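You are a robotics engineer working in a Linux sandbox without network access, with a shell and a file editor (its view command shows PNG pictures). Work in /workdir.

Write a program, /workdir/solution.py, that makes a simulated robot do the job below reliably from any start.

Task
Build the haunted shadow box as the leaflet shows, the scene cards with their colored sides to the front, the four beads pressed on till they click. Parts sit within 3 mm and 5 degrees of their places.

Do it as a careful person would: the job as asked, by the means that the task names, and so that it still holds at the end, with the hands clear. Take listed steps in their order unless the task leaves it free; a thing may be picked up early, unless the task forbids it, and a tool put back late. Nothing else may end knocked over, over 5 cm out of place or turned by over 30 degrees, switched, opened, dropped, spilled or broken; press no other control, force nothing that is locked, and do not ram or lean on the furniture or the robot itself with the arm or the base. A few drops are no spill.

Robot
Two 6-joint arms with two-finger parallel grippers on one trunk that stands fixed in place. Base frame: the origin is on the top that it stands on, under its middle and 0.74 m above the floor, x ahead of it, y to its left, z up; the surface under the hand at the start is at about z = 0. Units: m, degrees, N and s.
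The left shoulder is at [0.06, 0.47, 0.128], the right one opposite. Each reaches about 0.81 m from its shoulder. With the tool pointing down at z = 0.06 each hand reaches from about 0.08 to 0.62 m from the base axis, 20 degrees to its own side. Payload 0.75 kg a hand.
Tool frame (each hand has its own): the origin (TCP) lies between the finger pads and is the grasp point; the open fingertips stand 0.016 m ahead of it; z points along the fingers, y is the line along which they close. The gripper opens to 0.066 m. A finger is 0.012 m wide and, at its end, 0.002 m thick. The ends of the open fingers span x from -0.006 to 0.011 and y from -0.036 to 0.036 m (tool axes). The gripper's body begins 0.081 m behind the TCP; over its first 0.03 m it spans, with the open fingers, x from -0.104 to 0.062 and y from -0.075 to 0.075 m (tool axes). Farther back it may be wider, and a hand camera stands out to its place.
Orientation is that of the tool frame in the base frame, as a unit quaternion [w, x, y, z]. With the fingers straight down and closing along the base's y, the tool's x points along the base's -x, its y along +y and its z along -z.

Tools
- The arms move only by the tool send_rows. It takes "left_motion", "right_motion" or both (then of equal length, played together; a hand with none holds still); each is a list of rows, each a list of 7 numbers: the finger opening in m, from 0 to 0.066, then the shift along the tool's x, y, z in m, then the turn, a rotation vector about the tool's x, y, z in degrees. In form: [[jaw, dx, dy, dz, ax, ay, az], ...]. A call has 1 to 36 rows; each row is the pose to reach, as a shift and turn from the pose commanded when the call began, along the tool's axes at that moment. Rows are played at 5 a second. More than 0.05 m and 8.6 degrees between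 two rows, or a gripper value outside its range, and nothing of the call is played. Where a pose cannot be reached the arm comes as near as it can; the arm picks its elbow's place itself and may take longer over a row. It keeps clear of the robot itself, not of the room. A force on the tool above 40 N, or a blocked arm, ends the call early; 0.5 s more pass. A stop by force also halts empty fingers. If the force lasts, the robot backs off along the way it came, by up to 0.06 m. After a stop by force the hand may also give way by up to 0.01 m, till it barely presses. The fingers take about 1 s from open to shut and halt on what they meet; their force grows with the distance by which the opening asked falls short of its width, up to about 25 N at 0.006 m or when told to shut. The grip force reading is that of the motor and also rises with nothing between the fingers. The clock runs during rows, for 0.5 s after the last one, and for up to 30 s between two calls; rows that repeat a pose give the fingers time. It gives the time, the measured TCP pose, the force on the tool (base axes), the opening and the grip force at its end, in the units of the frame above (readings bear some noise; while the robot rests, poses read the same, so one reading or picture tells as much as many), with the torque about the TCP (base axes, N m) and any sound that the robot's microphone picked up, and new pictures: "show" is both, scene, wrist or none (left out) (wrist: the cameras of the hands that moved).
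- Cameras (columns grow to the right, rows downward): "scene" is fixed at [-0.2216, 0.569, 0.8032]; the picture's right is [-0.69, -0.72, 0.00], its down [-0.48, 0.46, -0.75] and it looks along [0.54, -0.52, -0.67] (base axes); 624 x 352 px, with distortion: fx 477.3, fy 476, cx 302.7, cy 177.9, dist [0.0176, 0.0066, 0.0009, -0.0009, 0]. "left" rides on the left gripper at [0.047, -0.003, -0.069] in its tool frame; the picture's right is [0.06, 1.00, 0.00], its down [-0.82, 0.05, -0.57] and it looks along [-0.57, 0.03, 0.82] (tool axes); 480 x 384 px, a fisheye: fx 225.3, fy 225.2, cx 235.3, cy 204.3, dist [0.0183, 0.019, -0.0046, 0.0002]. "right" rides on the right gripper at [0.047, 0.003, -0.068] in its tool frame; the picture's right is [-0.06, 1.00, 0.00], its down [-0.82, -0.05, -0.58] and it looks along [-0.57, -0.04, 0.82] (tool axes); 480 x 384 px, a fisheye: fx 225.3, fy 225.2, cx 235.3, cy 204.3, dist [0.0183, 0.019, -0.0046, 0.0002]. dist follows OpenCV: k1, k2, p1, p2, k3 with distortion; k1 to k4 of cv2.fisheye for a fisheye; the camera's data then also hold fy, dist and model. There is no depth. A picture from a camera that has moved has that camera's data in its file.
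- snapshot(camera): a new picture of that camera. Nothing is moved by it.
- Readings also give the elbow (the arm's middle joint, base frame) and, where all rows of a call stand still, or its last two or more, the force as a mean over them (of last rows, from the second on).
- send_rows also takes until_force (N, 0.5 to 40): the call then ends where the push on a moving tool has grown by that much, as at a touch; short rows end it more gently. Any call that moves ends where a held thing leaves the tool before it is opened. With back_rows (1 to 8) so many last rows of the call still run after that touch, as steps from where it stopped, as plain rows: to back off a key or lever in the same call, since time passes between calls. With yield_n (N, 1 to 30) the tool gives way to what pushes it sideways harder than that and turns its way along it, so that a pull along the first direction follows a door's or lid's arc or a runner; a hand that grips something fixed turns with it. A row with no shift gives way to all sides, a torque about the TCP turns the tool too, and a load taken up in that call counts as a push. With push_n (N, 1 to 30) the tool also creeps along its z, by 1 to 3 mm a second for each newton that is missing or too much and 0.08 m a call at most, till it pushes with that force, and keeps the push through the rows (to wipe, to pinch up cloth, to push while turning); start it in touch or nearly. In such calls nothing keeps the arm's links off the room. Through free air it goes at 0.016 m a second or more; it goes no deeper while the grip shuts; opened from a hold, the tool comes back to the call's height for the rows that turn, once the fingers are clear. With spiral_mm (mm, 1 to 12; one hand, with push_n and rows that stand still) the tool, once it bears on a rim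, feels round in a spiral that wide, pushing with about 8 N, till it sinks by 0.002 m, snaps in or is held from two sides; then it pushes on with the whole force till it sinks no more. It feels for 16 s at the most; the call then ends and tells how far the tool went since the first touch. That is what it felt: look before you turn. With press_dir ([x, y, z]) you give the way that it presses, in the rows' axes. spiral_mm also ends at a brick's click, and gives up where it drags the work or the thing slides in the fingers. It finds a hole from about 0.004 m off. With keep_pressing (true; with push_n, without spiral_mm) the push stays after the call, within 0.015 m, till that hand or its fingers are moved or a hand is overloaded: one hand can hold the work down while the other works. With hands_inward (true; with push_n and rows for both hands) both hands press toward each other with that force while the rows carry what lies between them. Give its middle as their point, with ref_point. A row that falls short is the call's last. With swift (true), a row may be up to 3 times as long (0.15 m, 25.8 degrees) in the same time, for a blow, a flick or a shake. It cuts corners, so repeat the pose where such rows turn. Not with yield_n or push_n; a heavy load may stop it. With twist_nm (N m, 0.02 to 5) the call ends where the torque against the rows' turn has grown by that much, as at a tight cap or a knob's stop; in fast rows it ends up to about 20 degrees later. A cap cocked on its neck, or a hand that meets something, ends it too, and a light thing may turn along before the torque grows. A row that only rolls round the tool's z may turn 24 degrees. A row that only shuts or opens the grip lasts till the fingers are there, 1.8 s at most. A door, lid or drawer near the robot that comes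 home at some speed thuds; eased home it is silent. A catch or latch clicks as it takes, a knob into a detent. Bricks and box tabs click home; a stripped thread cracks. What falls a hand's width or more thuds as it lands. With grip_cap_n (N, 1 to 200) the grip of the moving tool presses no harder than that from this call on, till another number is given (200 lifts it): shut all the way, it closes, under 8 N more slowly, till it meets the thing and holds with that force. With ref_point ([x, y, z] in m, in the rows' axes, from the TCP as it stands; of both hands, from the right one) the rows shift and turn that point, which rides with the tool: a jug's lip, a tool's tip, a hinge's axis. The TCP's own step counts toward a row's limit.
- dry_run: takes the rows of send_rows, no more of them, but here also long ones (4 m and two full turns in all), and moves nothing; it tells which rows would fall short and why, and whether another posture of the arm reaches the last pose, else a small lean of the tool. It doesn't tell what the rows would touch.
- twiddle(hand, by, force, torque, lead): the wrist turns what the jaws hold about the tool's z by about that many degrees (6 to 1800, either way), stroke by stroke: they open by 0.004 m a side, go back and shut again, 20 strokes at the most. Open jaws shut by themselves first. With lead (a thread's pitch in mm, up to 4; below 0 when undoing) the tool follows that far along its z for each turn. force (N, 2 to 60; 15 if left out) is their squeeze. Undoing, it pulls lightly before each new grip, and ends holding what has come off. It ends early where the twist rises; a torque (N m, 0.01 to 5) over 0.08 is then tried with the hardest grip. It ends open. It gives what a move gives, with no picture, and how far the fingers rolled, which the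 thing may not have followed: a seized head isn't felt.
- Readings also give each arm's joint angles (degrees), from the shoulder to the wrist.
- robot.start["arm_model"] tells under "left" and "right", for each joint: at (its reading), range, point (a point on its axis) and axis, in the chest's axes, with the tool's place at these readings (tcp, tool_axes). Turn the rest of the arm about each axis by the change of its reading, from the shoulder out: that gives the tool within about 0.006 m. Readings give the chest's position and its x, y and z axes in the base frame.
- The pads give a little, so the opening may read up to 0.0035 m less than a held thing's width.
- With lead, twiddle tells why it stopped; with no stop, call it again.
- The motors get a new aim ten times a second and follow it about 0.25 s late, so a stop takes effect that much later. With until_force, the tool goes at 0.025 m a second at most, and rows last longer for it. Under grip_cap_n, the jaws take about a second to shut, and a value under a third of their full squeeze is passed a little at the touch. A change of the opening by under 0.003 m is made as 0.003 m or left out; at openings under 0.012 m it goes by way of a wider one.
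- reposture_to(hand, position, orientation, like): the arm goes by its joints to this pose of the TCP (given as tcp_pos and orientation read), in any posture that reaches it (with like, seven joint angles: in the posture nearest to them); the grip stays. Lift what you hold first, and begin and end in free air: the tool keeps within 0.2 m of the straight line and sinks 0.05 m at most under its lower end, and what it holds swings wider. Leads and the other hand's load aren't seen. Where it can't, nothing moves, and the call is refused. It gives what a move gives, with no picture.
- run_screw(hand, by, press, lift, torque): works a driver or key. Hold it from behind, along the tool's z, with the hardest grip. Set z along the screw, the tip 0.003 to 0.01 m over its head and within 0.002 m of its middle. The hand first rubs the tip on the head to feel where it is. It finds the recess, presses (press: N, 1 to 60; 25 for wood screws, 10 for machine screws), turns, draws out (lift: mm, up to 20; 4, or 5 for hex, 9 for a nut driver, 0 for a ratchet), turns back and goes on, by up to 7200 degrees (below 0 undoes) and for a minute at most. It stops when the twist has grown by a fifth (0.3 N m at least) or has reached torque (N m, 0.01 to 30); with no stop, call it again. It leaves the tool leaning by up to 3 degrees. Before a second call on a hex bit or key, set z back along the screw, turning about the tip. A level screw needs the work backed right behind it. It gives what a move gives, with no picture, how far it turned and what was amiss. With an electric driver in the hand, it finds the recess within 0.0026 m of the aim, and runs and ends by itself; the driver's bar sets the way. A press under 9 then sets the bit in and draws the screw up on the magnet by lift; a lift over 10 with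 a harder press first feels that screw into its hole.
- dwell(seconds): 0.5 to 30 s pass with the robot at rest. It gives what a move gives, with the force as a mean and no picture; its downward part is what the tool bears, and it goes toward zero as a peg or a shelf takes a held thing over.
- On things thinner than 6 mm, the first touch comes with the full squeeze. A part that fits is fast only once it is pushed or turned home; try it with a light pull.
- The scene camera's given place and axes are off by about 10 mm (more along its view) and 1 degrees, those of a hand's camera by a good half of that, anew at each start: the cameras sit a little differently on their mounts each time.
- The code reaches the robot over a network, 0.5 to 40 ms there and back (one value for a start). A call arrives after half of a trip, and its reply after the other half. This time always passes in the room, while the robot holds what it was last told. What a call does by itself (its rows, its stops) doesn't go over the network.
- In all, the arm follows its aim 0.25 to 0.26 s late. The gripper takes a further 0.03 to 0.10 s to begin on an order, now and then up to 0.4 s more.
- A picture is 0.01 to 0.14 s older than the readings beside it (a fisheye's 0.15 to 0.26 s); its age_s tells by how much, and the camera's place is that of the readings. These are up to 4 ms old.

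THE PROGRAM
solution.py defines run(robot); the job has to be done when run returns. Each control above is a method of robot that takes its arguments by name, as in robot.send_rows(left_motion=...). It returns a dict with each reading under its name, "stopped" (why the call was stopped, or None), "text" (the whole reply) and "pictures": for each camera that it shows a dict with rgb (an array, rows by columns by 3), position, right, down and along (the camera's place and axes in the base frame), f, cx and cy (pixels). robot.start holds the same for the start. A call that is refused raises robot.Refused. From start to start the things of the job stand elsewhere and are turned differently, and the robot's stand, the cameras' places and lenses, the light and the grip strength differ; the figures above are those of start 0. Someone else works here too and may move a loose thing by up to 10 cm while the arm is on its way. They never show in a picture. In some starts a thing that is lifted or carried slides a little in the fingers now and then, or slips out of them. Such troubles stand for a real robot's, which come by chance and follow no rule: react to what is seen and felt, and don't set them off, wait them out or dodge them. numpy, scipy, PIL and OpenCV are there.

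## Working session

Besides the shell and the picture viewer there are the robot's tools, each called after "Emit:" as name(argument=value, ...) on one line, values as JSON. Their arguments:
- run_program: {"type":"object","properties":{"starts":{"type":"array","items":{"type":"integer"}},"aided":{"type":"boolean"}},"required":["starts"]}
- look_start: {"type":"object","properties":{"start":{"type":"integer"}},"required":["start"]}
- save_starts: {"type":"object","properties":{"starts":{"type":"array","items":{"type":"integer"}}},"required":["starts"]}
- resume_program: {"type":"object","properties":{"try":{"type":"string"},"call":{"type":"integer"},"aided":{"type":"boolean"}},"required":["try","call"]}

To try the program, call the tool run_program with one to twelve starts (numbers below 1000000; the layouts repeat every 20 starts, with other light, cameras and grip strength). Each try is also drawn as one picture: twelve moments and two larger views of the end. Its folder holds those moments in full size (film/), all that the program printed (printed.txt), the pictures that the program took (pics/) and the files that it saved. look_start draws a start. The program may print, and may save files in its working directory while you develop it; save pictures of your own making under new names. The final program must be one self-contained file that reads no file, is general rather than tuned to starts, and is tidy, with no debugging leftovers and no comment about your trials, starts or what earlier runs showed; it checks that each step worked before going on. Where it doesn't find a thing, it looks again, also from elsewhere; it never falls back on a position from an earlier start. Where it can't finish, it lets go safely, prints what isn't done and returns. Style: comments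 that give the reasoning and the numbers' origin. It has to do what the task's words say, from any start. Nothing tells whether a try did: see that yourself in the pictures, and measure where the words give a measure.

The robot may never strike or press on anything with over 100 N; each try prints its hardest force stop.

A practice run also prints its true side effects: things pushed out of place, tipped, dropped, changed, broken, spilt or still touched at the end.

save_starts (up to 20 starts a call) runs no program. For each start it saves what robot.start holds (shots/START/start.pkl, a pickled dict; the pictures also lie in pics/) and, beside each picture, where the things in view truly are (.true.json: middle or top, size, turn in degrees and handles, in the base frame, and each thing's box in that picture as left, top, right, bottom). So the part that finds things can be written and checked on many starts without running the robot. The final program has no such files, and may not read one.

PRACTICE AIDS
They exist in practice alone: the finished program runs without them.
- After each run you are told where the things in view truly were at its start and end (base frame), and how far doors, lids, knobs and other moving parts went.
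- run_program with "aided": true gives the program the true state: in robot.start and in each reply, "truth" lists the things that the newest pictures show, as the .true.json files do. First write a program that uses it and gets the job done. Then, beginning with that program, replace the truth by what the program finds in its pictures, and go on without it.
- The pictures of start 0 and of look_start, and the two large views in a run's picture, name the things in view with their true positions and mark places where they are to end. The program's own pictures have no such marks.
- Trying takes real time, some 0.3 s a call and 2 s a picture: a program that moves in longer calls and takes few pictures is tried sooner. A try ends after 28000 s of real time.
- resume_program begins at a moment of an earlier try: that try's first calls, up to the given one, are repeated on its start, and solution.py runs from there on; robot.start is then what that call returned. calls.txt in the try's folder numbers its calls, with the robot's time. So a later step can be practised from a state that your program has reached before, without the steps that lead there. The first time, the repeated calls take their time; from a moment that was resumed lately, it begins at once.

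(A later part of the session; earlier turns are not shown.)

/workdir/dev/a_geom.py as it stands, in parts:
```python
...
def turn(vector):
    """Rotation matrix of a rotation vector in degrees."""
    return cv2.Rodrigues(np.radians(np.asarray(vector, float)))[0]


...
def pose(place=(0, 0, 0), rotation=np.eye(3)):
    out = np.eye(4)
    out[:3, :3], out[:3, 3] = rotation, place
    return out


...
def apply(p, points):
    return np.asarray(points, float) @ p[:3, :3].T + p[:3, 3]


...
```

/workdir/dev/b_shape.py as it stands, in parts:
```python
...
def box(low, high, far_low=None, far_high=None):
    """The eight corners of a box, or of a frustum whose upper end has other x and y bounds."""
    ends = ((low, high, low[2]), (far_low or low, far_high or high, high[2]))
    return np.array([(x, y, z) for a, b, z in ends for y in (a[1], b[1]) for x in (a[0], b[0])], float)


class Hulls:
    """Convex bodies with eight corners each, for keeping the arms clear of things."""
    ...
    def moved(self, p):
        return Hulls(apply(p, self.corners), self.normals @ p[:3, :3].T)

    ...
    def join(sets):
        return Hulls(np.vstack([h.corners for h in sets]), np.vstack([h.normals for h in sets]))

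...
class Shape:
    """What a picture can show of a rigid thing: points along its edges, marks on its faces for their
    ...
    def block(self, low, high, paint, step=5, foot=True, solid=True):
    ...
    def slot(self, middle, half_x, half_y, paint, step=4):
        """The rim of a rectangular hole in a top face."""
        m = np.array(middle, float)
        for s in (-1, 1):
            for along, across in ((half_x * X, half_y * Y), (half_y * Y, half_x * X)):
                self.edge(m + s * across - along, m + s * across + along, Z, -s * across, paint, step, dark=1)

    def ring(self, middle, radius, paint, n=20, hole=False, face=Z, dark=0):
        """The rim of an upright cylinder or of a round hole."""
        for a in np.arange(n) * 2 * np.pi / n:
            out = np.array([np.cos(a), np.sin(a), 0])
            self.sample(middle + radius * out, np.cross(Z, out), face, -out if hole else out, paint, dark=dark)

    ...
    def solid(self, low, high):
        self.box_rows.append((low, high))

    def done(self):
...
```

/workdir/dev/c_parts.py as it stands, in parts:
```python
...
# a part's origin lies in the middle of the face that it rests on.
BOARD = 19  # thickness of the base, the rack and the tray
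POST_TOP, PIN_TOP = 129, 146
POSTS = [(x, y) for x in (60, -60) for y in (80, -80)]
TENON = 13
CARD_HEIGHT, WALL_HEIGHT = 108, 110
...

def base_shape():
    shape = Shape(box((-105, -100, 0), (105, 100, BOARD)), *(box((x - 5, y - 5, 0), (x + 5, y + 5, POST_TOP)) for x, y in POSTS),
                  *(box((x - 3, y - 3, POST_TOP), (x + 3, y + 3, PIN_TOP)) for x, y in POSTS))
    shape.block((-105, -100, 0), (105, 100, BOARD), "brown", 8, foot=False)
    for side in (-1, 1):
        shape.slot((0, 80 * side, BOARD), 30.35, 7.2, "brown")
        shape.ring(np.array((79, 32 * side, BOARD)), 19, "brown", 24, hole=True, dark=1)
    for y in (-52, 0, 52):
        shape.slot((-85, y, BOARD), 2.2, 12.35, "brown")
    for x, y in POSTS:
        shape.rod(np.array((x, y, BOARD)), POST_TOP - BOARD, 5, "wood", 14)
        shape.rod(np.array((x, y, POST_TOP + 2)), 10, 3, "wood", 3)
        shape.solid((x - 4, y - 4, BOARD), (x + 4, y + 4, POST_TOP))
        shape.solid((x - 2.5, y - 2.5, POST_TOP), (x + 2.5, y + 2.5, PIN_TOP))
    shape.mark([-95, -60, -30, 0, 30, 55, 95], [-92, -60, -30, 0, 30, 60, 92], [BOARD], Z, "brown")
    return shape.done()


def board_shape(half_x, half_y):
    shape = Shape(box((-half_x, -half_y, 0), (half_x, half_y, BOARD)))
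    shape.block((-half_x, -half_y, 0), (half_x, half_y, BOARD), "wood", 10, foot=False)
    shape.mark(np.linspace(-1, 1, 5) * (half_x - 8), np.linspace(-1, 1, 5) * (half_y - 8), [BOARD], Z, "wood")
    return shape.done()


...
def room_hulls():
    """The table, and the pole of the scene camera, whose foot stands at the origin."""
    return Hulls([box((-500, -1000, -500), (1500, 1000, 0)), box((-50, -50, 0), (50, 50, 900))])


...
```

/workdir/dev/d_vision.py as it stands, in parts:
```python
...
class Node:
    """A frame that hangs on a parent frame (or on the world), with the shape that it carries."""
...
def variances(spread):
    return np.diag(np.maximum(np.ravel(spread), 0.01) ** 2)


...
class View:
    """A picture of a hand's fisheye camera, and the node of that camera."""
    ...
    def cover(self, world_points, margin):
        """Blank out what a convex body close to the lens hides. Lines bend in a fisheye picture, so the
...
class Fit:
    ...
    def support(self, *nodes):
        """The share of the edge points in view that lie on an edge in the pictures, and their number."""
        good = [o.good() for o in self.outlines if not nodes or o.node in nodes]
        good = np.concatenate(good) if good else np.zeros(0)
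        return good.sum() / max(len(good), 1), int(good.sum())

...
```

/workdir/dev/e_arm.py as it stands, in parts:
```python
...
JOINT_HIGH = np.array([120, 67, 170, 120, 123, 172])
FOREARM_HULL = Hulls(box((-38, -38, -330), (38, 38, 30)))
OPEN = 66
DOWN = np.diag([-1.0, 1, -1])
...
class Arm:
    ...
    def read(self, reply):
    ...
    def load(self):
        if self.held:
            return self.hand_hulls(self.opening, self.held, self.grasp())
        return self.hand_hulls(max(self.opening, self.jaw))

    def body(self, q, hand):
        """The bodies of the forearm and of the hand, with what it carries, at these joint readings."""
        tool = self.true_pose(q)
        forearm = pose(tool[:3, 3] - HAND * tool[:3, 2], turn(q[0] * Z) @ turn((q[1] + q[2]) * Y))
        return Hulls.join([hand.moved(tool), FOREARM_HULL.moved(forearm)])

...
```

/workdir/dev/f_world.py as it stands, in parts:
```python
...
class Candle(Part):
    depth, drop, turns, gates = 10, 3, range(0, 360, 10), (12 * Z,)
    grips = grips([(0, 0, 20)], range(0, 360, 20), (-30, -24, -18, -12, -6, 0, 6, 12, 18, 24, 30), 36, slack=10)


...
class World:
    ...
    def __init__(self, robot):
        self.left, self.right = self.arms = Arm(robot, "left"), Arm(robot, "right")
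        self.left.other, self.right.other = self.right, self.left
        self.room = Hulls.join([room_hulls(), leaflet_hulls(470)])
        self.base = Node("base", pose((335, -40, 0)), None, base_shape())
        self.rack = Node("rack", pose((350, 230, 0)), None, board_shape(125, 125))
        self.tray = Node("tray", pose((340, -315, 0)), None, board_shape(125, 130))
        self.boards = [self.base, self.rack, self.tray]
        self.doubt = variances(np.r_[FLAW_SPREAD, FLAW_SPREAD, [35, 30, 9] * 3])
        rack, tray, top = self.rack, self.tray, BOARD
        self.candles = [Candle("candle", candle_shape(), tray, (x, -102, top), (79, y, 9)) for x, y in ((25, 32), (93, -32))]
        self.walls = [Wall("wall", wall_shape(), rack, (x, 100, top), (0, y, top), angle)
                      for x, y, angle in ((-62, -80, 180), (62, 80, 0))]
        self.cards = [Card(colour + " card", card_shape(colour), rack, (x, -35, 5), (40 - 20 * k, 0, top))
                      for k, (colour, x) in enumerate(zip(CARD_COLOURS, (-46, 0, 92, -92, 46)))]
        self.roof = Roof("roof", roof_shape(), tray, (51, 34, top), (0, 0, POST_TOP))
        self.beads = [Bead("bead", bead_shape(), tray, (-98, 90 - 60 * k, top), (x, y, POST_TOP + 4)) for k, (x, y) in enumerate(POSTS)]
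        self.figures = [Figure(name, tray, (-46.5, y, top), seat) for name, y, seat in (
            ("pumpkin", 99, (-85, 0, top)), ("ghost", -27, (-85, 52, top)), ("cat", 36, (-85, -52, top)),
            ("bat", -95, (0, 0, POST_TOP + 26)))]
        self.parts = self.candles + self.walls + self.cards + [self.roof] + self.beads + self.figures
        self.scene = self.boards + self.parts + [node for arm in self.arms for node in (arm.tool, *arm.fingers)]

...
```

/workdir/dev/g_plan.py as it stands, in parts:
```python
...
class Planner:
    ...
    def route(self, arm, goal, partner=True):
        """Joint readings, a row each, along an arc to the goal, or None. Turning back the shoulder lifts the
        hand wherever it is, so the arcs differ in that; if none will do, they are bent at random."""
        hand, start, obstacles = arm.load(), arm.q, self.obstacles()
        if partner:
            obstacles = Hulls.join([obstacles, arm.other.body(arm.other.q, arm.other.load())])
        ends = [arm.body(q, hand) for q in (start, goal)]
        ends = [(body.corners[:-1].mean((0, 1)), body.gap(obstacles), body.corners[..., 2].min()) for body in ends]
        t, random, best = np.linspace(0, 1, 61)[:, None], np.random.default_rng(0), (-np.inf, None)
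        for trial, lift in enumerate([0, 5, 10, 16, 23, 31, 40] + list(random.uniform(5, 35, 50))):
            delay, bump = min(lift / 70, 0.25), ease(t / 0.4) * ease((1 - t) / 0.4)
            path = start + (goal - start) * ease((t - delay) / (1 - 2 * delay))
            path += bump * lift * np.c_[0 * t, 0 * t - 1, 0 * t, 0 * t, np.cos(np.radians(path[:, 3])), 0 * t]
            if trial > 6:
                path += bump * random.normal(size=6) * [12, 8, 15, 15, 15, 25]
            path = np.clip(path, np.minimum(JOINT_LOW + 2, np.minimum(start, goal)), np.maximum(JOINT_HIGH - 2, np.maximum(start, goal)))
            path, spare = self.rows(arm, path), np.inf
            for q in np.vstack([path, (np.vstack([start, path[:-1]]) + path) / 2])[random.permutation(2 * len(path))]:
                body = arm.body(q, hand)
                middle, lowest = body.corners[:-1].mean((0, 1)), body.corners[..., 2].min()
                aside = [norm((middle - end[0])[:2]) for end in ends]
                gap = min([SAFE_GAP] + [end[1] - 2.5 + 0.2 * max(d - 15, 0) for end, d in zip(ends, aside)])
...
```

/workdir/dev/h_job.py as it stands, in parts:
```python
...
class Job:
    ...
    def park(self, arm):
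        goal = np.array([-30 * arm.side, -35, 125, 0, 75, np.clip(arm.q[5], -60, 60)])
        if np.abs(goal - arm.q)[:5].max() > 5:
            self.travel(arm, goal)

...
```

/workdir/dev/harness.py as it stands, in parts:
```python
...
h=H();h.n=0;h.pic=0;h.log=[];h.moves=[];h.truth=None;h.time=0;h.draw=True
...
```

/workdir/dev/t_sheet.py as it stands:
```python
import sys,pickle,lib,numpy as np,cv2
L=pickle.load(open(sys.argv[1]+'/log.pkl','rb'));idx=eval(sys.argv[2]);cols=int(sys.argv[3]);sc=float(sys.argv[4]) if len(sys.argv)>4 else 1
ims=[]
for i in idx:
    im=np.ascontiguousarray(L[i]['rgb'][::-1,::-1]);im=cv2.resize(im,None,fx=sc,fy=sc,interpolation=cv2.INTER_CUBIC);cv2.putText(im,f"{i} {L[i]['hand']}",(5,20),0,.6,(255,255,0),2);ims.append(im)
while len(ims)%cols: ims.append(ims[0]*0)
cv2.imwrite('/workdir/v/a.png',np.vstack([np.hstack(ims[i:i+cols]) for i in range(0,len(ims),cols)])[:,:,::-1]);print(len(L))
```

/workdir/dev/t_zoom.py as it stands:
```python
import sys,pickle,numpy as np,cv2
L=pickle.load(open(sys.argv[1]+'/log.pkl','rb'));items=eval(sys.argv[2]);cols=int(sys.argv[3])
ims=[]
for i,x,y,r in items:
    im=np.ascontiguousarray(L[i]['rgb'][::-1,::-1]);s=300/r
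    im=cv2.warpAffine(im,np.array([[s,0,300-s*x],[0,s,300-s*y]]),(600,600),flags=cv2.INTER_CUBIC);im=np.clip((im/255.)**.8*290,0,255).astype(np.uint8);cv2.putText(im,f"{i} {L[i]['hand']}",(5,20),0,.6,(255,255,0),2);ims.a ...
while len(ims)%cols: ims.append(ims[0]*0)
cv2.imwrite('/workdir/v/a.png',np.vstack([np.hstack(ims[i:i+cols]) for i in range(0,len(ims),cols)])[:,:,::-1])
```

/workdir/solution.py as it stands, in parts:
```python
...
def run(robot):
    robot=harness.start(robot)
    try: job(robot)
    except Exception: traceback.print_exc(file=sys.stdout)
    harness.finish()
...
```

View /workdir/v/a.png

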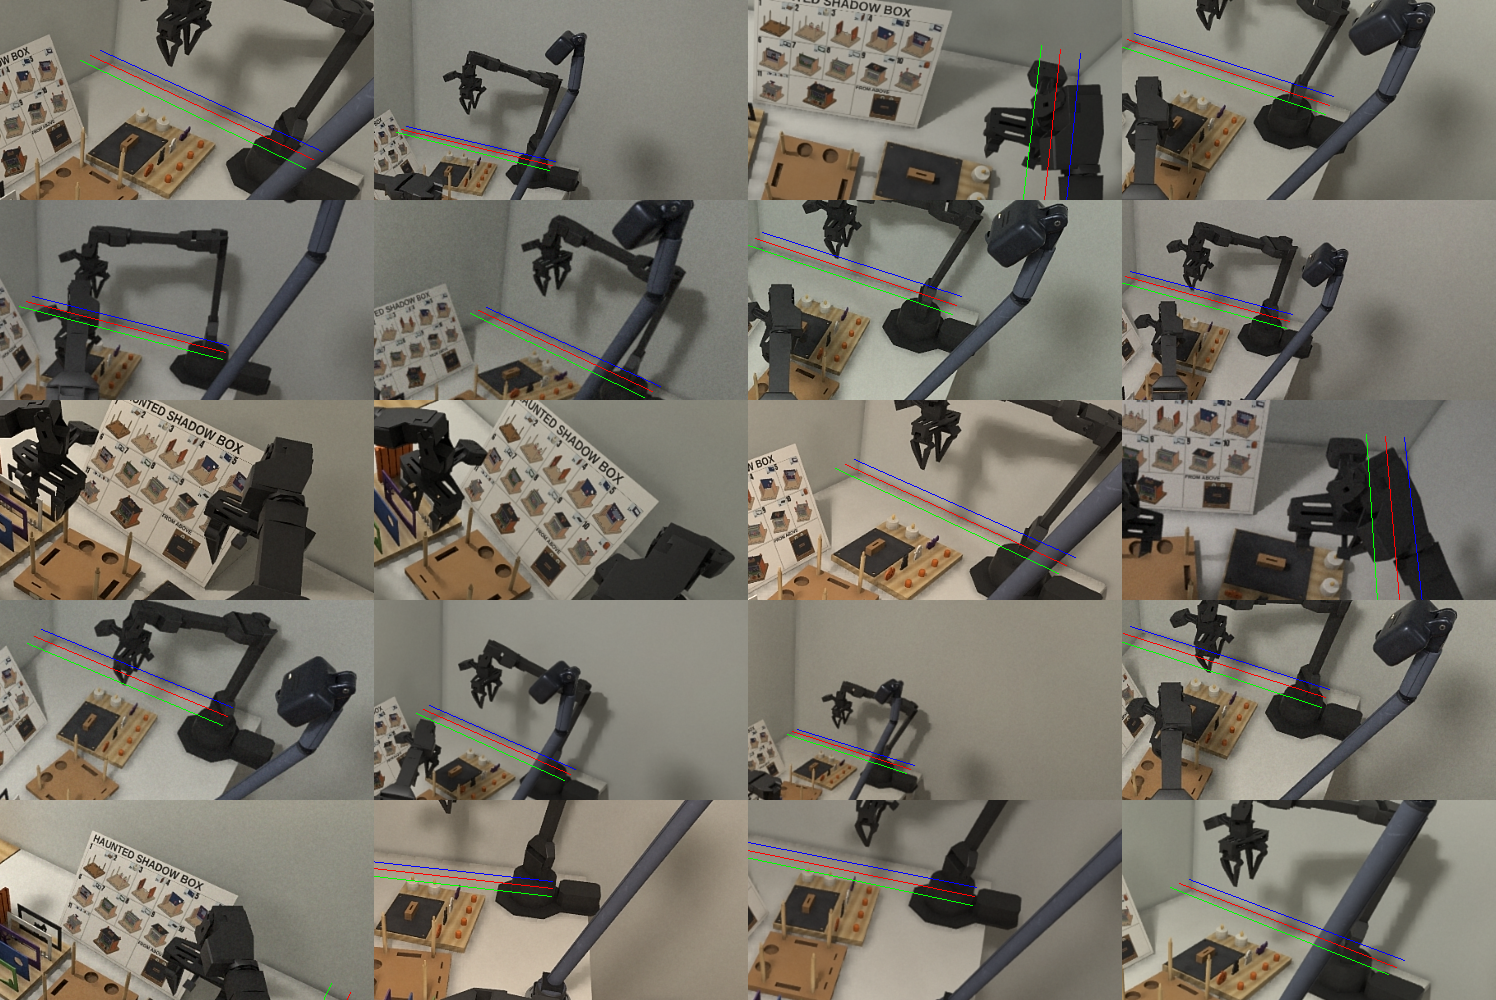

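```bash
cd /workdir/dev; grep -h "fit pics" ../runs/012_start5/dbg.txt | cut -c1-170 | head -60; python t_sheet.py ../runs/012_start5 "[7,9,10,11,14,15,28,29,30,31,50,51]" 4 0.85
```

```text
  [12] fit pics [4] rack:0.75/27 wall:0.99/115 wall:0.96/102 blue card:1.00/44 purple card:0.80/53 black card:0.88/78 green card:1.00/1 white card:0.61/49
  [14] fit pics [5] tray:0.51/35 candle:0.94/34 candle:0.92/33 roof:0.85/126 bead:0.64/9 pumpkin:0.87/26 ghost:1.00/20 cat:0.76/13 bat:0.79/30
  [16] fit pics [6] tray:0.54/36 candle:1.00/18 candle:0.92/33 roof:0.71/121 bead:0.71/17 bead:0.79/19 bead:0.58/14 pumpkin:1.00/14 ghost:0.70/14 cat:0.73/19 bat:1.00/1
  [18] fit pics [7] base:0.89/257
  [20] fit pics [8] rack:0.72/33 wall:1.00/94 blue card:0.88/38 purple card:0.95/58 black card:0.87/66 green card:0.90/52 white card:0.42/28
  [22] fit pics [9] base:0.94/231
  [24] fit pics [10] base:0.90/218
  [24] fit pics [10] rack:0.81/35 blue card:1.00/36 purple card:0.90/37 black card:0.74/26 green card:0.94/65 white card:0.62/26
  [26] fit pics [11] base:0.94/177
  [26] fit pics [11] tray:0.91/32 candle:0.86/19 candle:0.71/25 roof:0.89/140 bead:0.50/7 bead:0.75/18 bead:0.91/20 bead:1.00/1 pumpkin:0.97/30 cat:0.94/31
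  [28] fit pics [12] tray:0.70/23 candle:1.00/35 candle:0.83/29 roof:0.53/24 bead:0.71/17 bead:0.75/18 ghost:0.86/38 bat:0.61/22
  [40] fit pics [13, 14] base:0.92/284 candle:0.87/54
  [43] fit pics [15, 16] base:0.91/261 candle:0.89/54
  [46] fit pics [17, 18] base:0.81/227 candle:0.78/28
  [49] fit pics [19, 20] base:0.82/232 candle:0.86/31
  [52] fit pics [21] base:0.91/222 candle:0.90/26
  [54] fit pics [22] tray:0.59/20 candle:0.97/29 roof:0.96/109
  [62] fit pics [23, 24] base:0.87/262 candle:0.86/25 candle:0.82/49
  [67] fit pics [25, 26] base:0.88/253 candle:0.90/26 candle:0.80/47
  [75] fit pics [27, 28] base:0.83/225 candle:0.76/22 candle:0.78/28
  [78] fit pics [29, 30] base:0.81/216 candle:0.83/24 candle:0.81/29
  [81] fit pics [31] base:0.84/177 candle:0.76/22 candle:0.93/25
  [83] fit pics [32] rack:0.45/25 wall:0.96/71 wall:0.38/6 blue card:0.70/30 purple card:0.67/18 black card:1.00/26 green card:0.78/64 white card:0.33/8
  [91] fit pics [33, 34] wall:0.80/75 base:0.89/296 candle:0.93/28 candle:0.93/26
  [104] fit pics [35, 36] base:0.86/386 candle:0.57/34 candle:0.71/39 wall:0.88/204
  [108] fit pics [37, 38] base:0.82/308 candle:0.55/33 candle:0.73/40 wall:0.90/211
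  [117] fit pics [39, 40] base:0.81/286 candle:0.53/32 candle:0.75/41 wall:0.89/185
  [120] fit pics [41, 42] base:0.81/298 candle:0.50/30 candle:0.67/37 wall:0.89/185
  [123] fit pics [43] base:0.79/166 candle:0.53/16 candle:0.74/20 wall:0.90/163
  [125] fit pics [44] rack:0.44/16 wall:1.00/56 blue card:1.00/3 purple card:0.92/57 black card:0.82/37 white card:0.33/27
  [137] fit pics [45, 46] base:0.89/289 candle:0.73/22 candle:0.54/7 wall:0.91/115 wall:0.91/212
  [142] fit pics [47, 48] base:0.89/243 candle:0.63/19 candle:0.64/9 wall:0.94/118 wall:0.94/214
  [151] fit pics [49, 50] base:0.85/232 candle:0.67/20 candle:0.64/9 wall:0.92/105 wall:0.91/187
  [154] fit pics [51, 52] base:0.86/235 candle:0.63/19 candle:0.64/9 wall:0.93/102 wall:0.91/167
  [157] fit pics [53] base:0.80/145 candle:0.63/19 candle:0.64/9 wall:0.71/47 wall:0.93/151
  [159] fit pics [54] rack:0.49/27 blue card:1.00/54 purple card:0.87/65 black card:0.87/47 green card:0.93/67 white card:0.40/23
  [168] fit pics [55, 56] base:0.79/135 candle:0.29/8 candle:0.87/13 wall:0.84/151 wall:0.83/95 blue card:0.95/82
  [172] fit pics [57, 58] base:0.76/132 candle:0.38/10 candle:0.89/16 wall:0.86/160 wall:0.84/97 blue card:0.94/103
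  [181] fit pics [59, 60] base:0.78/138 candle:0.48/13 candle:0.84/16 wall:0.84/155 wall:0.87/91 blue card:0.99/105
  [184] fit pics [61, 62] base:0.86/140 candle:0.54/15 wall:0.96/164 wall:0.73/65 blue card:0.87/52
  [187] fit pics [63] base:0.93/56 wall:0.93/57 wall:0.82/65 blue card:0.68/17
  [189] fit pics [64] rack:0.58/35 purple card:1.00/20 black card:0.85/39 green card:0.87/53 white card:0.24/14
  [199] fit pics [65, 66] base:0.81/195 candle:0.80/16 candle:0.65/13 wall:0.91/156 wall:0.70/100 blue card:0.91/43 purple card:0.86/82
  [205] fit pics [67, 68] base:0.79/186 candle:0.95/19 candle:0.55/11 wall:0.89/139 wall:0.74/99 blue card:0.91/43 purple card:0.85/87
  [214] fit pics [69, 70] base:0.82/186 candle:0.75/15 candle:0.71/17 wall:0.88/117 wall:0.75/91 blue card:0.96/22 purple card:0.85/88
  [217] fit pics [71, 72] base:0.89/141 candle:0.45/9 candle:0.21/4 wall:0.91/61 wall:0.82/62 blue card:1.00/11 purple card:0.91/69
  [220] fit pics [73] base:0.90/53 wall:0.85/53 wall:0.73/60 blue card:0.83/20 purple card:0.92/58
  [222] fit pics [74] rack:0.77/51 black card:1.00/20 green card:0.87/61 white card:0.41/24
  [232] fit pics [75, 76] base:0.85/175 candle:0.71/12 candle:0.85/23 wall:0.88/128 wall:0.70/91 blue card:0.83/40 purple card:0.62/81 black card:0.86/82
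  [237] fit pics [77, 78] base:0.86/173 candle:0.40/6 candle:1.00/25 wall:0.83/99 wall:0.74/81 blue card:0.96/24 purple card:0.62/66 black card:0.83/85
  [246] fit pics [79, 80] base:0.86/169 candle:0.42/8 candle:0.96/22 wall:0.85/94 wall:0.72/72 blue card:0.91/21 purple card:0.58/61 black card:0.84/88
  [249] fit pics [81, 82] base:0.90/142 candle:0.20/1 candle:0.80/4 wall:0.94/58 wall:0.76/55 blue card:0.94/34 purple card:0.43/22 black card:0.78/60
  [252] fit pics [83] base:0.82/56 wall:0.83/52 wall:0.71/67 blue card:0.83/20 purple card:0.90/26 black card:0.89/58
  [254] fit pics [84] rack:0.65/28 green card:0.90/35 white card:0.72/42
85
```

View /workdir/v/a.png

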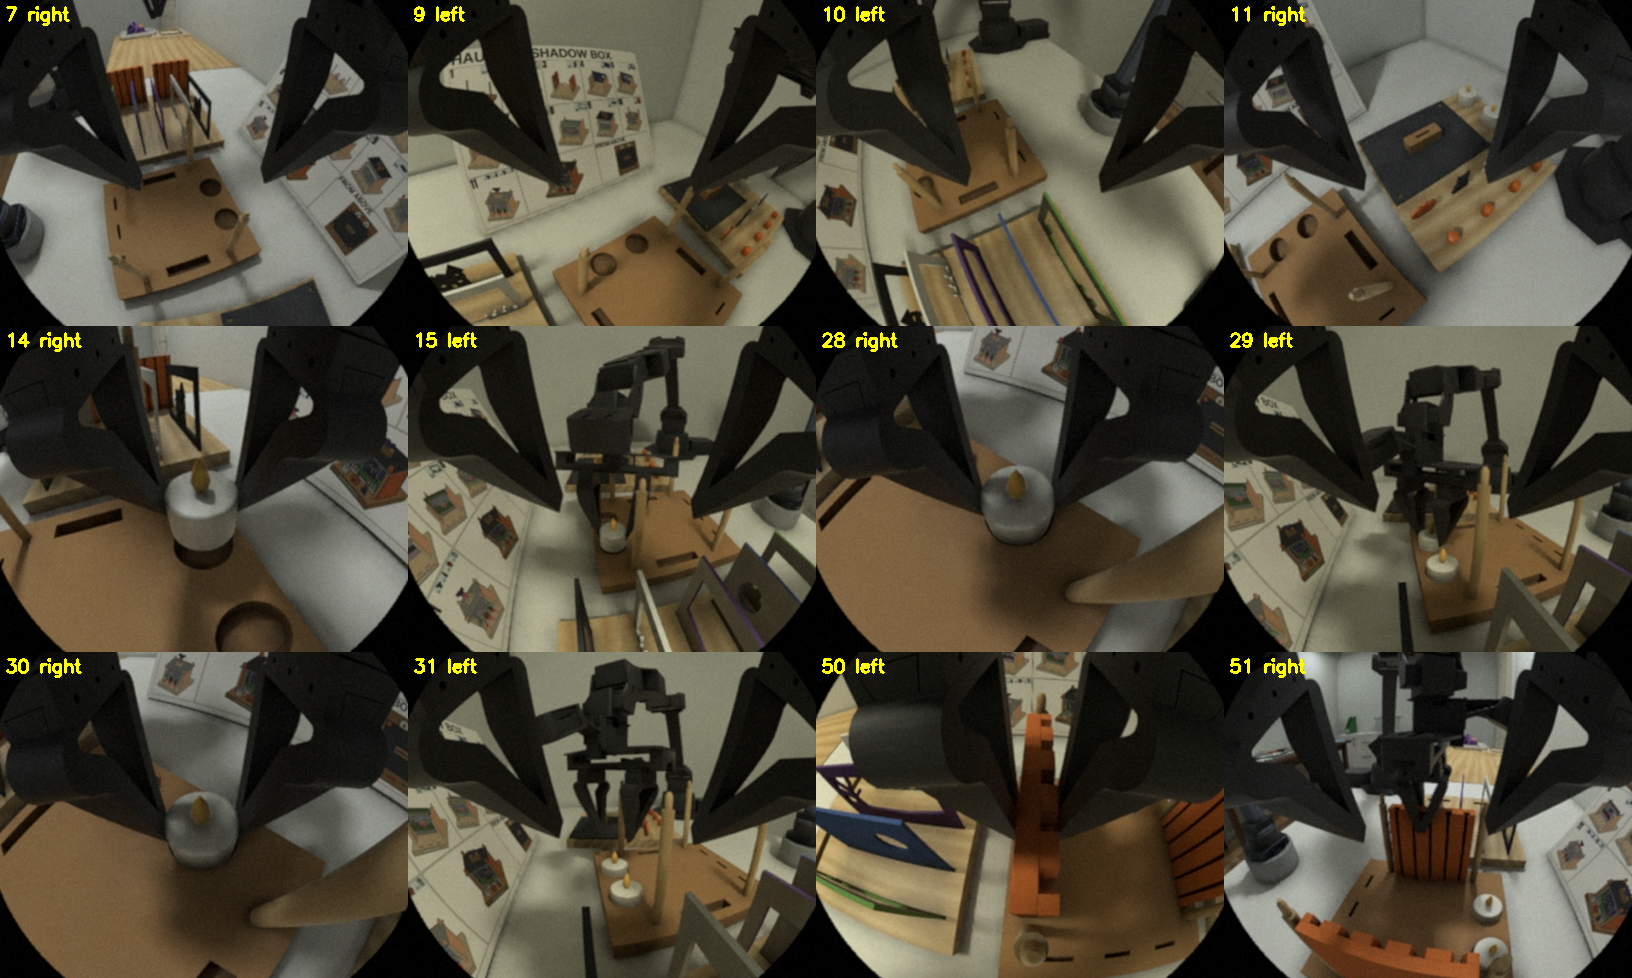

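```bash
cd /workdir/dev; cat > t_a.py <<'E'
import pickle,lib,cv2,devv,c_parts,sys
from f_world import *
def mk(L,i):
    p=L[i];cam=Node('cam',p['cam'].copy());v=View(p,cam);k=0 if p['hand']=='left' else 1
    fs=[m for n,m in p['poses'] if n=='finger'][2*k:2*k+2]
    for f,s in zip(fs,(-1,1)): v.cover(apply(f,FINGER*[1,s,1]),2)
    return v
g=dict(th=21,post=110,pin=124,r=5,rp=3,hx=105,hy=100,sr=19,sd=14)
def shape(g):
    T=19
    s=Shape();s.block((-g['hx'],-g['hy'],T-g['th']),(g['hx'],g['hy'],T),'brown',8)
    for side in (-1, 1):
        s.slot((0, 80 * side, T), 30.35, 7.2, "brown")
        s.ring(np.array((79, 32 * side, T)), g['sr'], "brown", 24, hole=True, dark=1)
    for y in (-52, 0, 52): s.slot((-85, y, T), 2.2, 12.35, "brown")
    for x, y in POSTS:
        s.rod(np.array((x, y, T)), 104, g['r'], "wood", 14)
        s.rod(np.array((x, y, T+112)), 8, g['rp'], "wood", 3)
        s.ring(np.array((x,y,T+g['post'])),g['r'],'wood',12)
        s.ring(np.array((x,y,T+g['pin'])),1.4,'wood',8)
        s.solid((x - 4, y - 4, T), (x + 4, y + 4, T+108));s.solid((x - 2.3, y - 2.3, T), (x + 2.3, y + 2.3, T+120))
    return s.done()
bs=[];fits=[]
for st in (1,2,4,5):
  L=pickle.load(open(f'../runs/012_start{st}/log.pkl','rb'))
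  for i in range(7,32):
    if i in (8,12,22) or i>=len(L) or 'cam' not in L[i]: continue
    v=mk(L,i);b=Node('base',[m for n,m in L[i]['poses'] if n=='base'][0].copy(),None,shape(g))
    f=Fit([v],[b],[b],variances([2,2,2,1,1,1]),[b]).run()
    if f.support()[1]>120 and f.support()[0]>.6: fits.append(f);bs.append(b)
def build(g):
    s=shape(g)
    for b in bs:b.shape=s
print(len(fits));devv.ba(fits,build,g,['th','post','pin','r','rp','hx','hy','sr'],iters=6)
E
python t_a.py; python t_zoom.py ../runs/012_start5 "[(31,305,195,40),(51,75,330,40),(50,265,75,30)]" 3
```

```text
57
rms 0.278 th=19.29±0.12 post=110.89±0.09 pin=124.45±0.09 r=5.01±0.02 rp=3.13±0.04 hx=104.97±0.05 hy=100.04±0.04 sr=18.98±0.04
```

View /workdir/v/a.png

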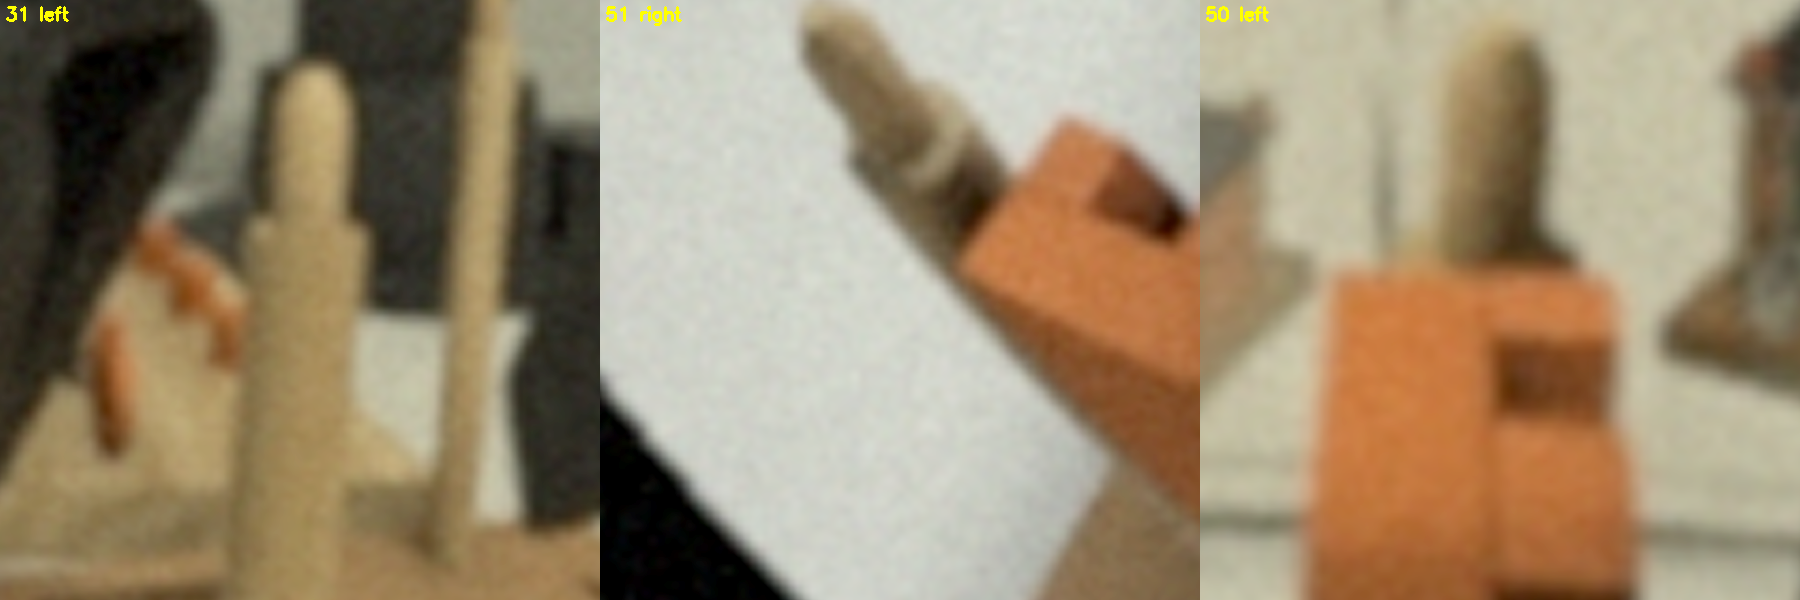

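```bash
cd /workdir/dev; python - <<'E'
import re
def sub(f,a,b,n=1):
    s=open(f).read();assert a in s,(f,a);open(f,'w').write(s.replace(a,b) if n==0 else s.replace(a,b,n))
sub('c_parts.py','''BOARD = 19  # thickness of the base, the rack and the tray
POST_TOP, PIN_TOP = 129, 146''','''BOARD, DECK = 19, 22  # heights of the rack and the tray, and of the base's top
POST_TOP, PIN_TOP = 132.5, 146''')
sub('c_parts.py','TENON = 13','TENON = 14  # the length of tenons and tabs, and the depth of slots and sockets')
s=open('c_parts.py').read();a=s.index('def base_shape');b=s.index('def board_shape')
s=s[:a]+s[a:b].replace('BOARD','DECK').replace('POST_TOP + 2)), 10, 3','POST_TOP + 1)), 8, 3').replace('(x + 2.5, y + 2.5, PIN_TOP)','(x + 2.5, y + 2.5, PIN_TOP - 1)')+s[b:]
s=s.replace('''    """The table, and the pole of the scene camera, whose foot stands at the origin."""
    return Hulls([box((-500, -1000, -500), (1500, 1000, 0)), box((-50, -50, 0), (50, 50, 900))])''','''    """The table, the camera pole at the origin, and the wall on the right, which begins 600 or more away."""
    return Hulls([box((-500, -1000, -500), (1500, 1000, 0)), box((-50, -50, 0), (50, 50, 900)),
                  box((-500, -1000, 0), (1500, -585, 1500))])''')
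open('c_parts.py','w').write(s)
sub('e_arm.py','''FOREARM_HULL = Hulls(box((-38, -38, -330), (38, 38, 30)))''','''FOREARM_HULL = Hulls(box((-38, -38, -330), (38, 38, 30)))
ELBOW_HULL = Hulls(box((-22, -40, 240), (85, 40, 325)))''')
sub('e_arm.py','''"""The bodies of the forearm and of the hand, with what it carries, at these joint readings."""''','''"""The bodies of the hand with what it carries and, last, of the forearm and the elbow, at these joint readings."""''')
sub('e_arm.py','''        return Hulls.join([hand.moved(tool), FOREARM_HULL.moved(forearm)])''','''        upper_arm = pose(self.shoulder, turn(q[0] * Z) @ turn(q[1] * Y))
        return Hulls.join([hand.moved(tool), FOREARM_HULL.moved(forearm), ELBOW_HULL.moved(upper_arm)])''')
sub('g_plan.py','corners[:-1]','corners[:-2]',0)
sub('g_plan.py','''        """Joint readings, a row each, along an arc to the goal, or None. Turning back the shoulder lifts the
        hand wherever it is, so the arcs differ in that; if none will do, they are bent at random."""''','''        """Joint readings, a row each, along an arc to the goal, or None. The arcs differ in how far they lift
        the hand; if none will do, they are bent at random."""''')
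sub('g_plan.py','''            path += bump * lift * np.c_[0 * t, 0 * t - 1, 0 * t, 0 * t, np.cos(np.radians(path[:, 3])), 0 * t]
''','''            # The shoulder lifts until the upper arm stands upright, then the elbow; the wrist keeps the hand's slant.
            wanted = bump[:, 0] * lift
            by_shoulder = np.minimum(wanted, 6 * np.logaddexp(0, (path[:, 1] + 4) / 6))
            by_elbow = 1.2 * (wanted - by_shoulder)
            path[:, 1] -= by_shoulder
            path[:, 2] -= by_elbow
            path[:, 4] += (by_shoulder + by_elbow) * np.cos(np.radians(path[:, 3]))
''')
sub('f_world.py','depth, drop, turns, gates = 10, 3, range(0, 360, 10), (12 * Z,)','depth, drop, turns, gates = TENON, 5, range(0, 360, 10), (12 * Z,)')
sub('f_world.py','(79, y, 9))','(79, y, DECK - TENON))')
sub('f_world.py','(0, y, top), angle)','(0, y, DECK), angle)')
sub('f_world.py','(40 - 20 * k, 0, top))','(40 - 20 * k, 0, DECK))')
sub('f_world.py','''("pumpkin", 99, (-85, 0, top)), ("ghost", -27, (-85, 52, top)), ("cat", 36, (-85, -52, top)),''','''("pumpkin", 99, (-85, 0, DECK)), ("ghost", -27, (-85, 52, DECK)), ("cat", 36, (-85, -52, DECK)),''')
sub('h_job.py','goal = np.array([-30 * arm.side, -35, 125, 0, 75, np.clip(arm.q[5], -60, 60)])','goal = np.array([-20 * arm.side, -14, 95, 0, 90, np.clip(arm.q[5], -90, 90)])')
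E
cat >> harness.py <<'E'
def save(w,name):
    S=dict(n=h.n,doubt=w.doubt,room=w.room.corners,boards=[b.local for b in w.boards],
      parts=[(w.boards.index(p.parent) if p.parent in w.boards else None,p.local) for p in w.parts],
      arms=[{**{k:getattr(a,k) for k in ('flaws','nudge','lag','lag_doubt','command','adrift','jaw')},'cam':a.camera.local} for a in w.arms])
    pickle.dump(S,open(f'cp_{name}.pkl','wb'));print('checkpoint',name,'call',h.n)
def load(w,path):
    S=pickle.load(open(path,'rb'));h.n=S['n'];w.doubt=S['doubt'];w.room=f_world.Hulls(S['room'])
    for b,l in zip(w.boards,S['boards']): b.local=l
    for p,(k,l) in zip(w.parts,S['parts']): p.parent=None if k is None else w.boards[k];p.local=l
    for a,d in zip(w.arms,S['arms']):
        a.camera.local=d.pop('cam')
        for k,v in d.items(): setattr(a,k,v)
        a.read(a.reply)
E
time python t_plan.py "[0,1,2,3,4,5]" v
```

```text
start 0 [336. -47.   4.]
  candle       direct   1.8 right pad[ 0.  0. 20.] z[-0.4 -2.  -9.8] x[ 1.7  9.6 -2.1] 1.2s
  candle       direct   1.2 right pad[ 0.  0. 20.] z[  0.   0. -10.] x[-10.   0.   0.] 1.5s
  wall         relay   3.5 left pad[-30.   0.  88.] z[ 7.1  0.  -7.1] x[-7.1  0.  -7.1] 1.1s
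  wall         direct   0.6 left pad[-10.   0.  88.] z[  0.   0. -10.] x[-10.   0.   0.] 0.1s
  blue card    direct   1.9 left pad[  0.  15. 100.] z[ 0.  -6.4 -7.7] x[-0.   7.7 -6.4] 0.5s
  purple card  direct   8.8 left pad[  0.  45. 100.] z[-0.  -3.4 -9.4] x[-0.  -9.4  3.4] 0.7s
  black card   direct   7.4 left pad[  0.  45. 100.] z[-0.  -3.4 -9.4] x[-0.  -9.4  3.4] 0.6s
  green card   direct   7.1 left pad[  0.  45. 100.] z[-0.  -3.4 -9.4] x[-0.  -9.4  3.4] 0.8s
  white card   direct   7.0 left pad[  0.  45. 100.] z[-0.  -3.4 -9.4] x[-0.  -9.4  3.4] 0.7s
  roof         direct   0.8 right pad[ 0.  0. 15.] z[-0.   1.6 -9.9] x[-0.   9.9  1.6] 0.1s
  bead         direct   6.6 right pad[ 0.  0. 10.] z[ 2.3 -4.1 -8.8] x[-4.4  7.6 -4.7] 0.7s
  bead         direct   2.6 right pad[ 0.  0. 10.] z[  0.   0. -10.] x[-7.7 -6.4  0. ] 0.6s
  bead         direct   4.4 right pad[ 0.  0. 10.] z[-0.4 -2.5 -9.7] x[ 1.7  9.5 -2.6] 0.6s
  bead         direct   2.6 right pad[ 0.  0. 10.] z[  0.   0. -10.] x[-10.   0.   0.] 0.6s
  pumpkin      direct   3.6 right pad[ 0.  0. 14.] z[ 4.1  0.  -9.1] x[-9.1  0.  -4.1] 0.2s
  ghost        relay   inf None None 0.5s
  cat          relay   inf None None 0.4s
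  bat          direct   1.4 right pad[ 0.  0. 14.] z[ 0.   2.6 -9.7] x[-0.  -9.7 -2.6] 0.1s
start 1 [340. -28.  -7.]
  candle       direct   1.9 right pad[ 0.  0. 20.] z[-0.4 -2.  -9.8] x[ 1.7  9.6 -2.1] 1.1s
  candle       direct   1.2 right pad[ 0.  0. 20.] z[  0.   0. -10.] x[-10.   0.   0.] 1.5s
  wall         relay   3.3 left pad[-30.   0.  88.] z[ 7.1  0.  -7.1] x[-7.1  0.  -7.1] 1.1s
  wall         direct   0.6 left pad[-10.   0.  88.] z[  0.   0. -10.] x[-10.   0.   0.] 0.1s
  blue card    direct   2.1 left pad[  0.  15. 100.] z[ 0.  -6.4 -7.7] x[-0.   7.7 -6.4] 0.5s
  purple card  direct  13.7 left pad[  0.  45. 100.] z[-0.  -3.4 -9.4] x[-0.  -9.4  3.4] 0.6s
  black card   direct   7.5 left pad[  0.  45. 100.] z[-0.  -3.4 -9.4] x[-0.  -9.4  3.4] 0.6s
  green card   direct   7.1 left pad[  0.  45. 100.] z[-0.  -3.4 -9.4] x[-0.  -9.4  3.4] 0.8s
  white card   direct   4.0 left pad[  0.  45. 100.] z[-0.  -1.7 -9.8] x[-0.  -9.8  1.7] 0.6s
  roof         direct   0.9 right pad[ 0.  0. 15.] z[-0.   1.6 -9.9] x[-0.   9.9  1.6] 0.1s
  bead         direct   7.1 right pad[ 0.  0. 10.] z[ 2.3 -4.1 -8.8] x[-4.4  7.6 -4.7] 0.7s
  bead         direct   4.2 right pad[ 0.  0. 10.] z[-2.4  0.9 -9.7] x[ 9.1 -3.3 -2.6] 0.7s
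  bead         direct   5.4 right pad[ 0.  0. 10.] z[-2.4 -0.9 -9.7] x[-9.1 -3.3  2.6] 0.6s
  bead         direct   2.7 right pad[ 0.  0. 10.] z[  0.   0. -10.] x[-10.   0.   0.] 0.6s
  pumpkin      direct   5.2 right pad[ 0.  0. 14.] z[ 4.1  0.  -9.1] x[-9.1  0.  -4.1] 0.2s
  ghost        relay   inf None None 0.4s
  cat          relay   inf None None 0.5s
  bat          direct   1.5 right pad[ 0.  0. 14.] z[ 0.   2.6 -9.7] x[-0.  -9.7 -2.6] 0.1s
start 2 [289. -36.  -1.]
  candle       direct   1.6 right pad[ 0.  0. 20.] z[-0.4 -2.  -9.8] x[ 1.7  9.6 -2.1] 1.4s
  candle       direct   1.1 right pad[ 0.  0. 20.] z[  0.   0. -10.] x[-10.   0.   0.] 1.6s
  wall         relay   3.7 left pad[-30.   0.  88.] z[ 7.1  0.  -7.1] x[-7.1  0.  -7.1] 1.1s
  wall         direct   0.5 left pad[-10.   0.  88.] z[  0.   0. -10.] x[-10.   0.   0.] 0.1s
  blue card    direct   1.4 left pad[  0.  15. 100.] z[-0.  -5.  -8.7] x[-0.  -8.7  5. ] 0.4s
  purple card  direct   7.0 left pad[  0.  45. 100.] z[-0.  -3.4 -9.4] x[-0.  -9.4  3.4] 0.7s
  black card   direct   4.0 left pad[  0.  45. 100.] z[-0.  -1.7 -9.8] x[-0.  -9.8  1.7] 0.6s
  green card   direct   3.2 left pad[  0.  45. 100.] z[-0.  -1.7 -9.8] x[-0.  -9.8  1.7] 0.8s
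  white card   direct   3.0 left pad[  0.  45. 100.] z[-0.  -1.7 -9.8] x[-0.  -9.8  1.7] 0.7s
  roof         direct   0.8 right pad[ 0.  0. 15.] z[ 0.   1.6 -9.9] x[-0.  -9.9 -1.6] 0.1s
  bead         direct   6.5 right pad[ 0.  0. 10.] z[-4.4  1.6 -8.8] x[ 8.3 -3.  -4.7] 0.7s
  bead         direct   2.5 right pad[ 0.  0. 10.] z[  0.   0. -10.] x[-7.7 -6.4  0. ] 0.7s
  bead         direct   4.4 right pad[ 0.  0. 10.] z[-2.4 -0.9 -9.7] x[-9.1 -3.3  2.6] 0.6s
  bead         direct   2.8 right pad[ 0.  0. 10.] z[  0.   0. -10.] x[-9.4 -3.4  0. ] 0.6s
  pumpkin      direct   3.6 right pad[ 0.  0. 14.] z[ 4.1  0.  -9.1] x[-9.1  0.  -4.1] 0.2s
  ghost        relay   inf None None 0.5s
  cat          relay   inf None None 0.5s
  bat          direct   1.3 right pad[ 0.  0. 14.] z[  0.   0. -10.] x[-0. 10.  0.] 0.1s
start 3 [292. -31.   8.]
  candle       direct   1.7 right pad[ 0.  0. 20.] z[-0.4 -2.  -9.8] x[ 1.7  9.6 -2.1] 1.3s
  candle       direct   1.2 right pad[ 0.  0. 20.] z[  0.   0. -10.] x[-10.   0.   0.] 1.6s
  wall         relay   3.5 left pad[-30.   0.  88.] z[ 7.1  0.  -7.1] x[-7.1  0.  -7.1] 1.1s
  wall         direct   0.5 left pad[-10.   0.  88.] z[  0.   0. -10.] x[-10.   0.   0.] 0.1s
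  blue card    direct   1.2 left pad[  0.  15. 100.] z[ 0.  -5.  -8.7] x[-0.   8.7 -5. ] 0.4s
  purple card  direct   3.8 left pad[  0.  45. 100.] z[-0.  -1.7 -9.8] x[-0.  -9.8  1.7] 0.7s
  black card   direct   3.3 left pad[  0.  45. 100.] z[-0.  -1.7 -9.8] x[-0.  -9.8  1.7] 0.7s
  green card   direct   3.3 left pad[  0.  45. 100.] z[-0.  -1.7 -9.8] x[-0.  -9.8  1.7] 0.8s
  white card   direct   3.1 left pad[  0.  45. 100.] z[ 0.  -1.7 -9.8] x[-0.   9.8 -1.7] 0.7s
  roof         direct   0.8 right pad[ 0.  0. 15.] z[  0.   0. -10.] x[-0. 10.  0.] 0.1s
  bead         direct   6.5 right pad[ 0.  0. 10.] z[-4.4  1.6 -8.8] x[ 8.3 -3.  -4.7] 0.7s
  bead         direct   2.5 right pad[ 0.  0. 10.] z[  0.   0. -10.] x[-7.7 -6.4  0. ] 0.7s
  bead         direct   4.3 right pad[ 0.  0. 10.] z[ 0.4 -2.5 -9.7] x[-1.7  9.5 -2.6] 0.6s
  bead         direct   4.3 right pad[ 0.  0. 10.] z[-2.4 -0.9 -9.7] x[-9.1 -3.3  2.6] 0.7s
  pumpkin      relay   inf None None 0.5s
  ghost        relay   inf None None 0.5s
  cat          direct   3.4 right pad[ 0.  0. 30.] z[ 2.8 -0.  -9.6] x[ 9.6 -0.   2.8] 0.2s
  bat          direct   1.4 right pad[ 0.  0. 14.] z[  0.   0. -10.] x[-0. 10.  0.] 0.1s
start 4 [382. -24.  11.]
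  candle       direct   2.4 right pad[ 0.  0. 20.] z[ 0.7 -4.  -9.1] x[ 1.6 -9.   4.1] 0.9s
  candle       direct   4.3 right pad[ 0.  0. 20.] z[ 0.5 -0.9 -9.9] x[ 5.  -8.6  1. ] 1.0s
  wall         relay   3.5 left pad[-30.   0.  88.] z[ 7.1  0.  -7.1] x[-7.1  0.  -7.1] 0.9s
  wall         direct   0.7 left pad[-10.   0.  88.] z[  0.   0. -10.] x[-10.   0.   0.] 0.1s
  blue card    direct   1.8 left pad[  0.  15. 100.] z[ 0.  -6.4 -7.7] x[-0.   7.7 -6.4] 0.5s
  purple card  direct   9.2 left pad[  0.  45. 100.] z[-0.  -3.4 -9.4] x[-0.  -9.4  3.4] 0.6s
  black card   direct   7.5 left pad[  0.  45. 100.] z[-0.  -3.4 -9.4] x[-0.  -9.4  3.4] 0.5s
  green card   direct   7.2 left pad[  0.  45. 100.] z[-0.  -3.4 -9.4] x[-0.  -9.4  3.4] 0.7s
  white card   direct   7.1 left pad[  0.  45. 100.] z[-0.  -3.4 -9.4] x[-0.  -9.4  3.4] 0.6s
  roof         direct   1.2 right pad[ 0.  0. 15.] z[-0.   3.1 -9.5] x[-0.   9.5  3.1] 0.1s
  bead         direct   8.4 right pad[ 0.  0. 10.] z[ 3.2 -5.6 -7.7] x[-3.8  6.6 -6.4] 0.7s
  bead         direct   4.3 right pad[ 0.  0. 10.] z[ 0.4 -2.5 -9.7] x[-1.7  9.5 -2.6] 0.6s
  bead         direct   4.8 right pad[ 0.  0. 10.] z[-2.4 -0.9 -9.7] x[-9.1 -3.3  2.6] 0.6s
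  bead         direct   2.5 right pad[ 0.  0. 10.] z[  0.   0. -10.] x[-9.4 -3.4  0. ] 0.6s
  pumpkin      direct   3.6 right pad[ 0.  0. 14.] z[ 4.1  0.  -9.1] x[-9.1  0.  -4.1] 0.2s
  ghost        direct   4.7 right pad[ 0.  0. 25.] z[ 2.8 -0.  -9.6] x[ 9.6 -0.   2.8] 0.2s
  cat          direct   2.8 right pad[ 0.  0. 30.] z[ 2.8 -0.  -9.6] x[ 9.6 -0.   2.8] 0.2s
  bat          direct   2.1 right pad[ 0.  0. 14.] z[ 0.   5.  -8.7] x[-0.  -8.7 -5. ] 0.1s
start 5 [293. -34.   1.]
  candle       direct   1.7 right pad[ 0.  0. 20.] z[-0.4 -2.  -9.8] x[ 1.7  9.6 -2.1] 1.3s
  candle       direct   1.1 right pad[ 0.  0. 20.] z[  0.   0. -10.] x[-10.   0.   0.] 1.6s
  wall         relay   3.5 left pad[-30.   0.  88.] z[ 7.1  0.  -7.1] x[-7.1  0.  -7.1] 1.1s
  wall         direct   0.5 left pad[-10.   0.  88.] z[  0.   0. -10.] x[-10.   0.   0.] 0.1s
  blue card    direct   1.3 left pad[  0.  15. 100.] z[-0.  -5.  -8.7] x[-0.  -8.7  5. ] 0.4s
  purple card  direct   7.0 left pad[  0.  45. 100.] z[-0.  -3.4 -9.4] x[-0.  -9.4  3.4] 0.7s
  black card   direct   3.8 left pad[  0.  45. 100.] z[-0.  -1.7 -9.8] x[-0.  -9.8  1.7] 0.6s
  green card   direct   3.1 left pad[  0.  45. 100.] z[-0.  -1.7 -9.8] x[-0.  -9.8  1.7] 0.8s
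  white card   direct   3.0 left pad[  0.  45. 100.] z[-0.  -1.7 -9.8] x[-0.  -9.8  1.7] 0.7s
  roof         direct   0.8 right pad[ 0.  0. 15.] z[ 0.   1.6 -9.9] x[-0.  -9.9 -1.6] 0.1s
  bead         direct   6.5 right pad[ 0.  0. 10.] z[-4.4  1.6 -8.8] x[ 8.3 -3.  -4.7] 0.7s
  bead         direct   2.5 right pad[ 0.  0. 10.] z[  0.   0. -10.] x[-7.7 -6.4  0. ] 0.7s
  bead         direct   4.4 right pad[ 0.  0. 10.] z[ 0.4 -2.5 -9.7] x[-1.7  9.5 -2.6] 0.6s
  bead         direct   4.3 right pad[ 0.  0. 10.] z[-2.4 -0.9 -9.7] x[-9.1 -3.3  2.6] 0.7s
  pumpkin      direct  12.1 right pad[ 0.  0. 14.] z[ 4.1  0.  -9.1] x[-9.1  0.  -4.1] 0.2s
  ghost        relay   inf None None 0.5s
  cat          relay   inf None None 0.5s
  bat          direct   1.4 right pad[ 0.  0. 14.] z[  0.   0. -10.] x[-0. 10.  0.] 0.1s
real	1m5.933s
user	1m6.023s
sys	0m0.032s
```

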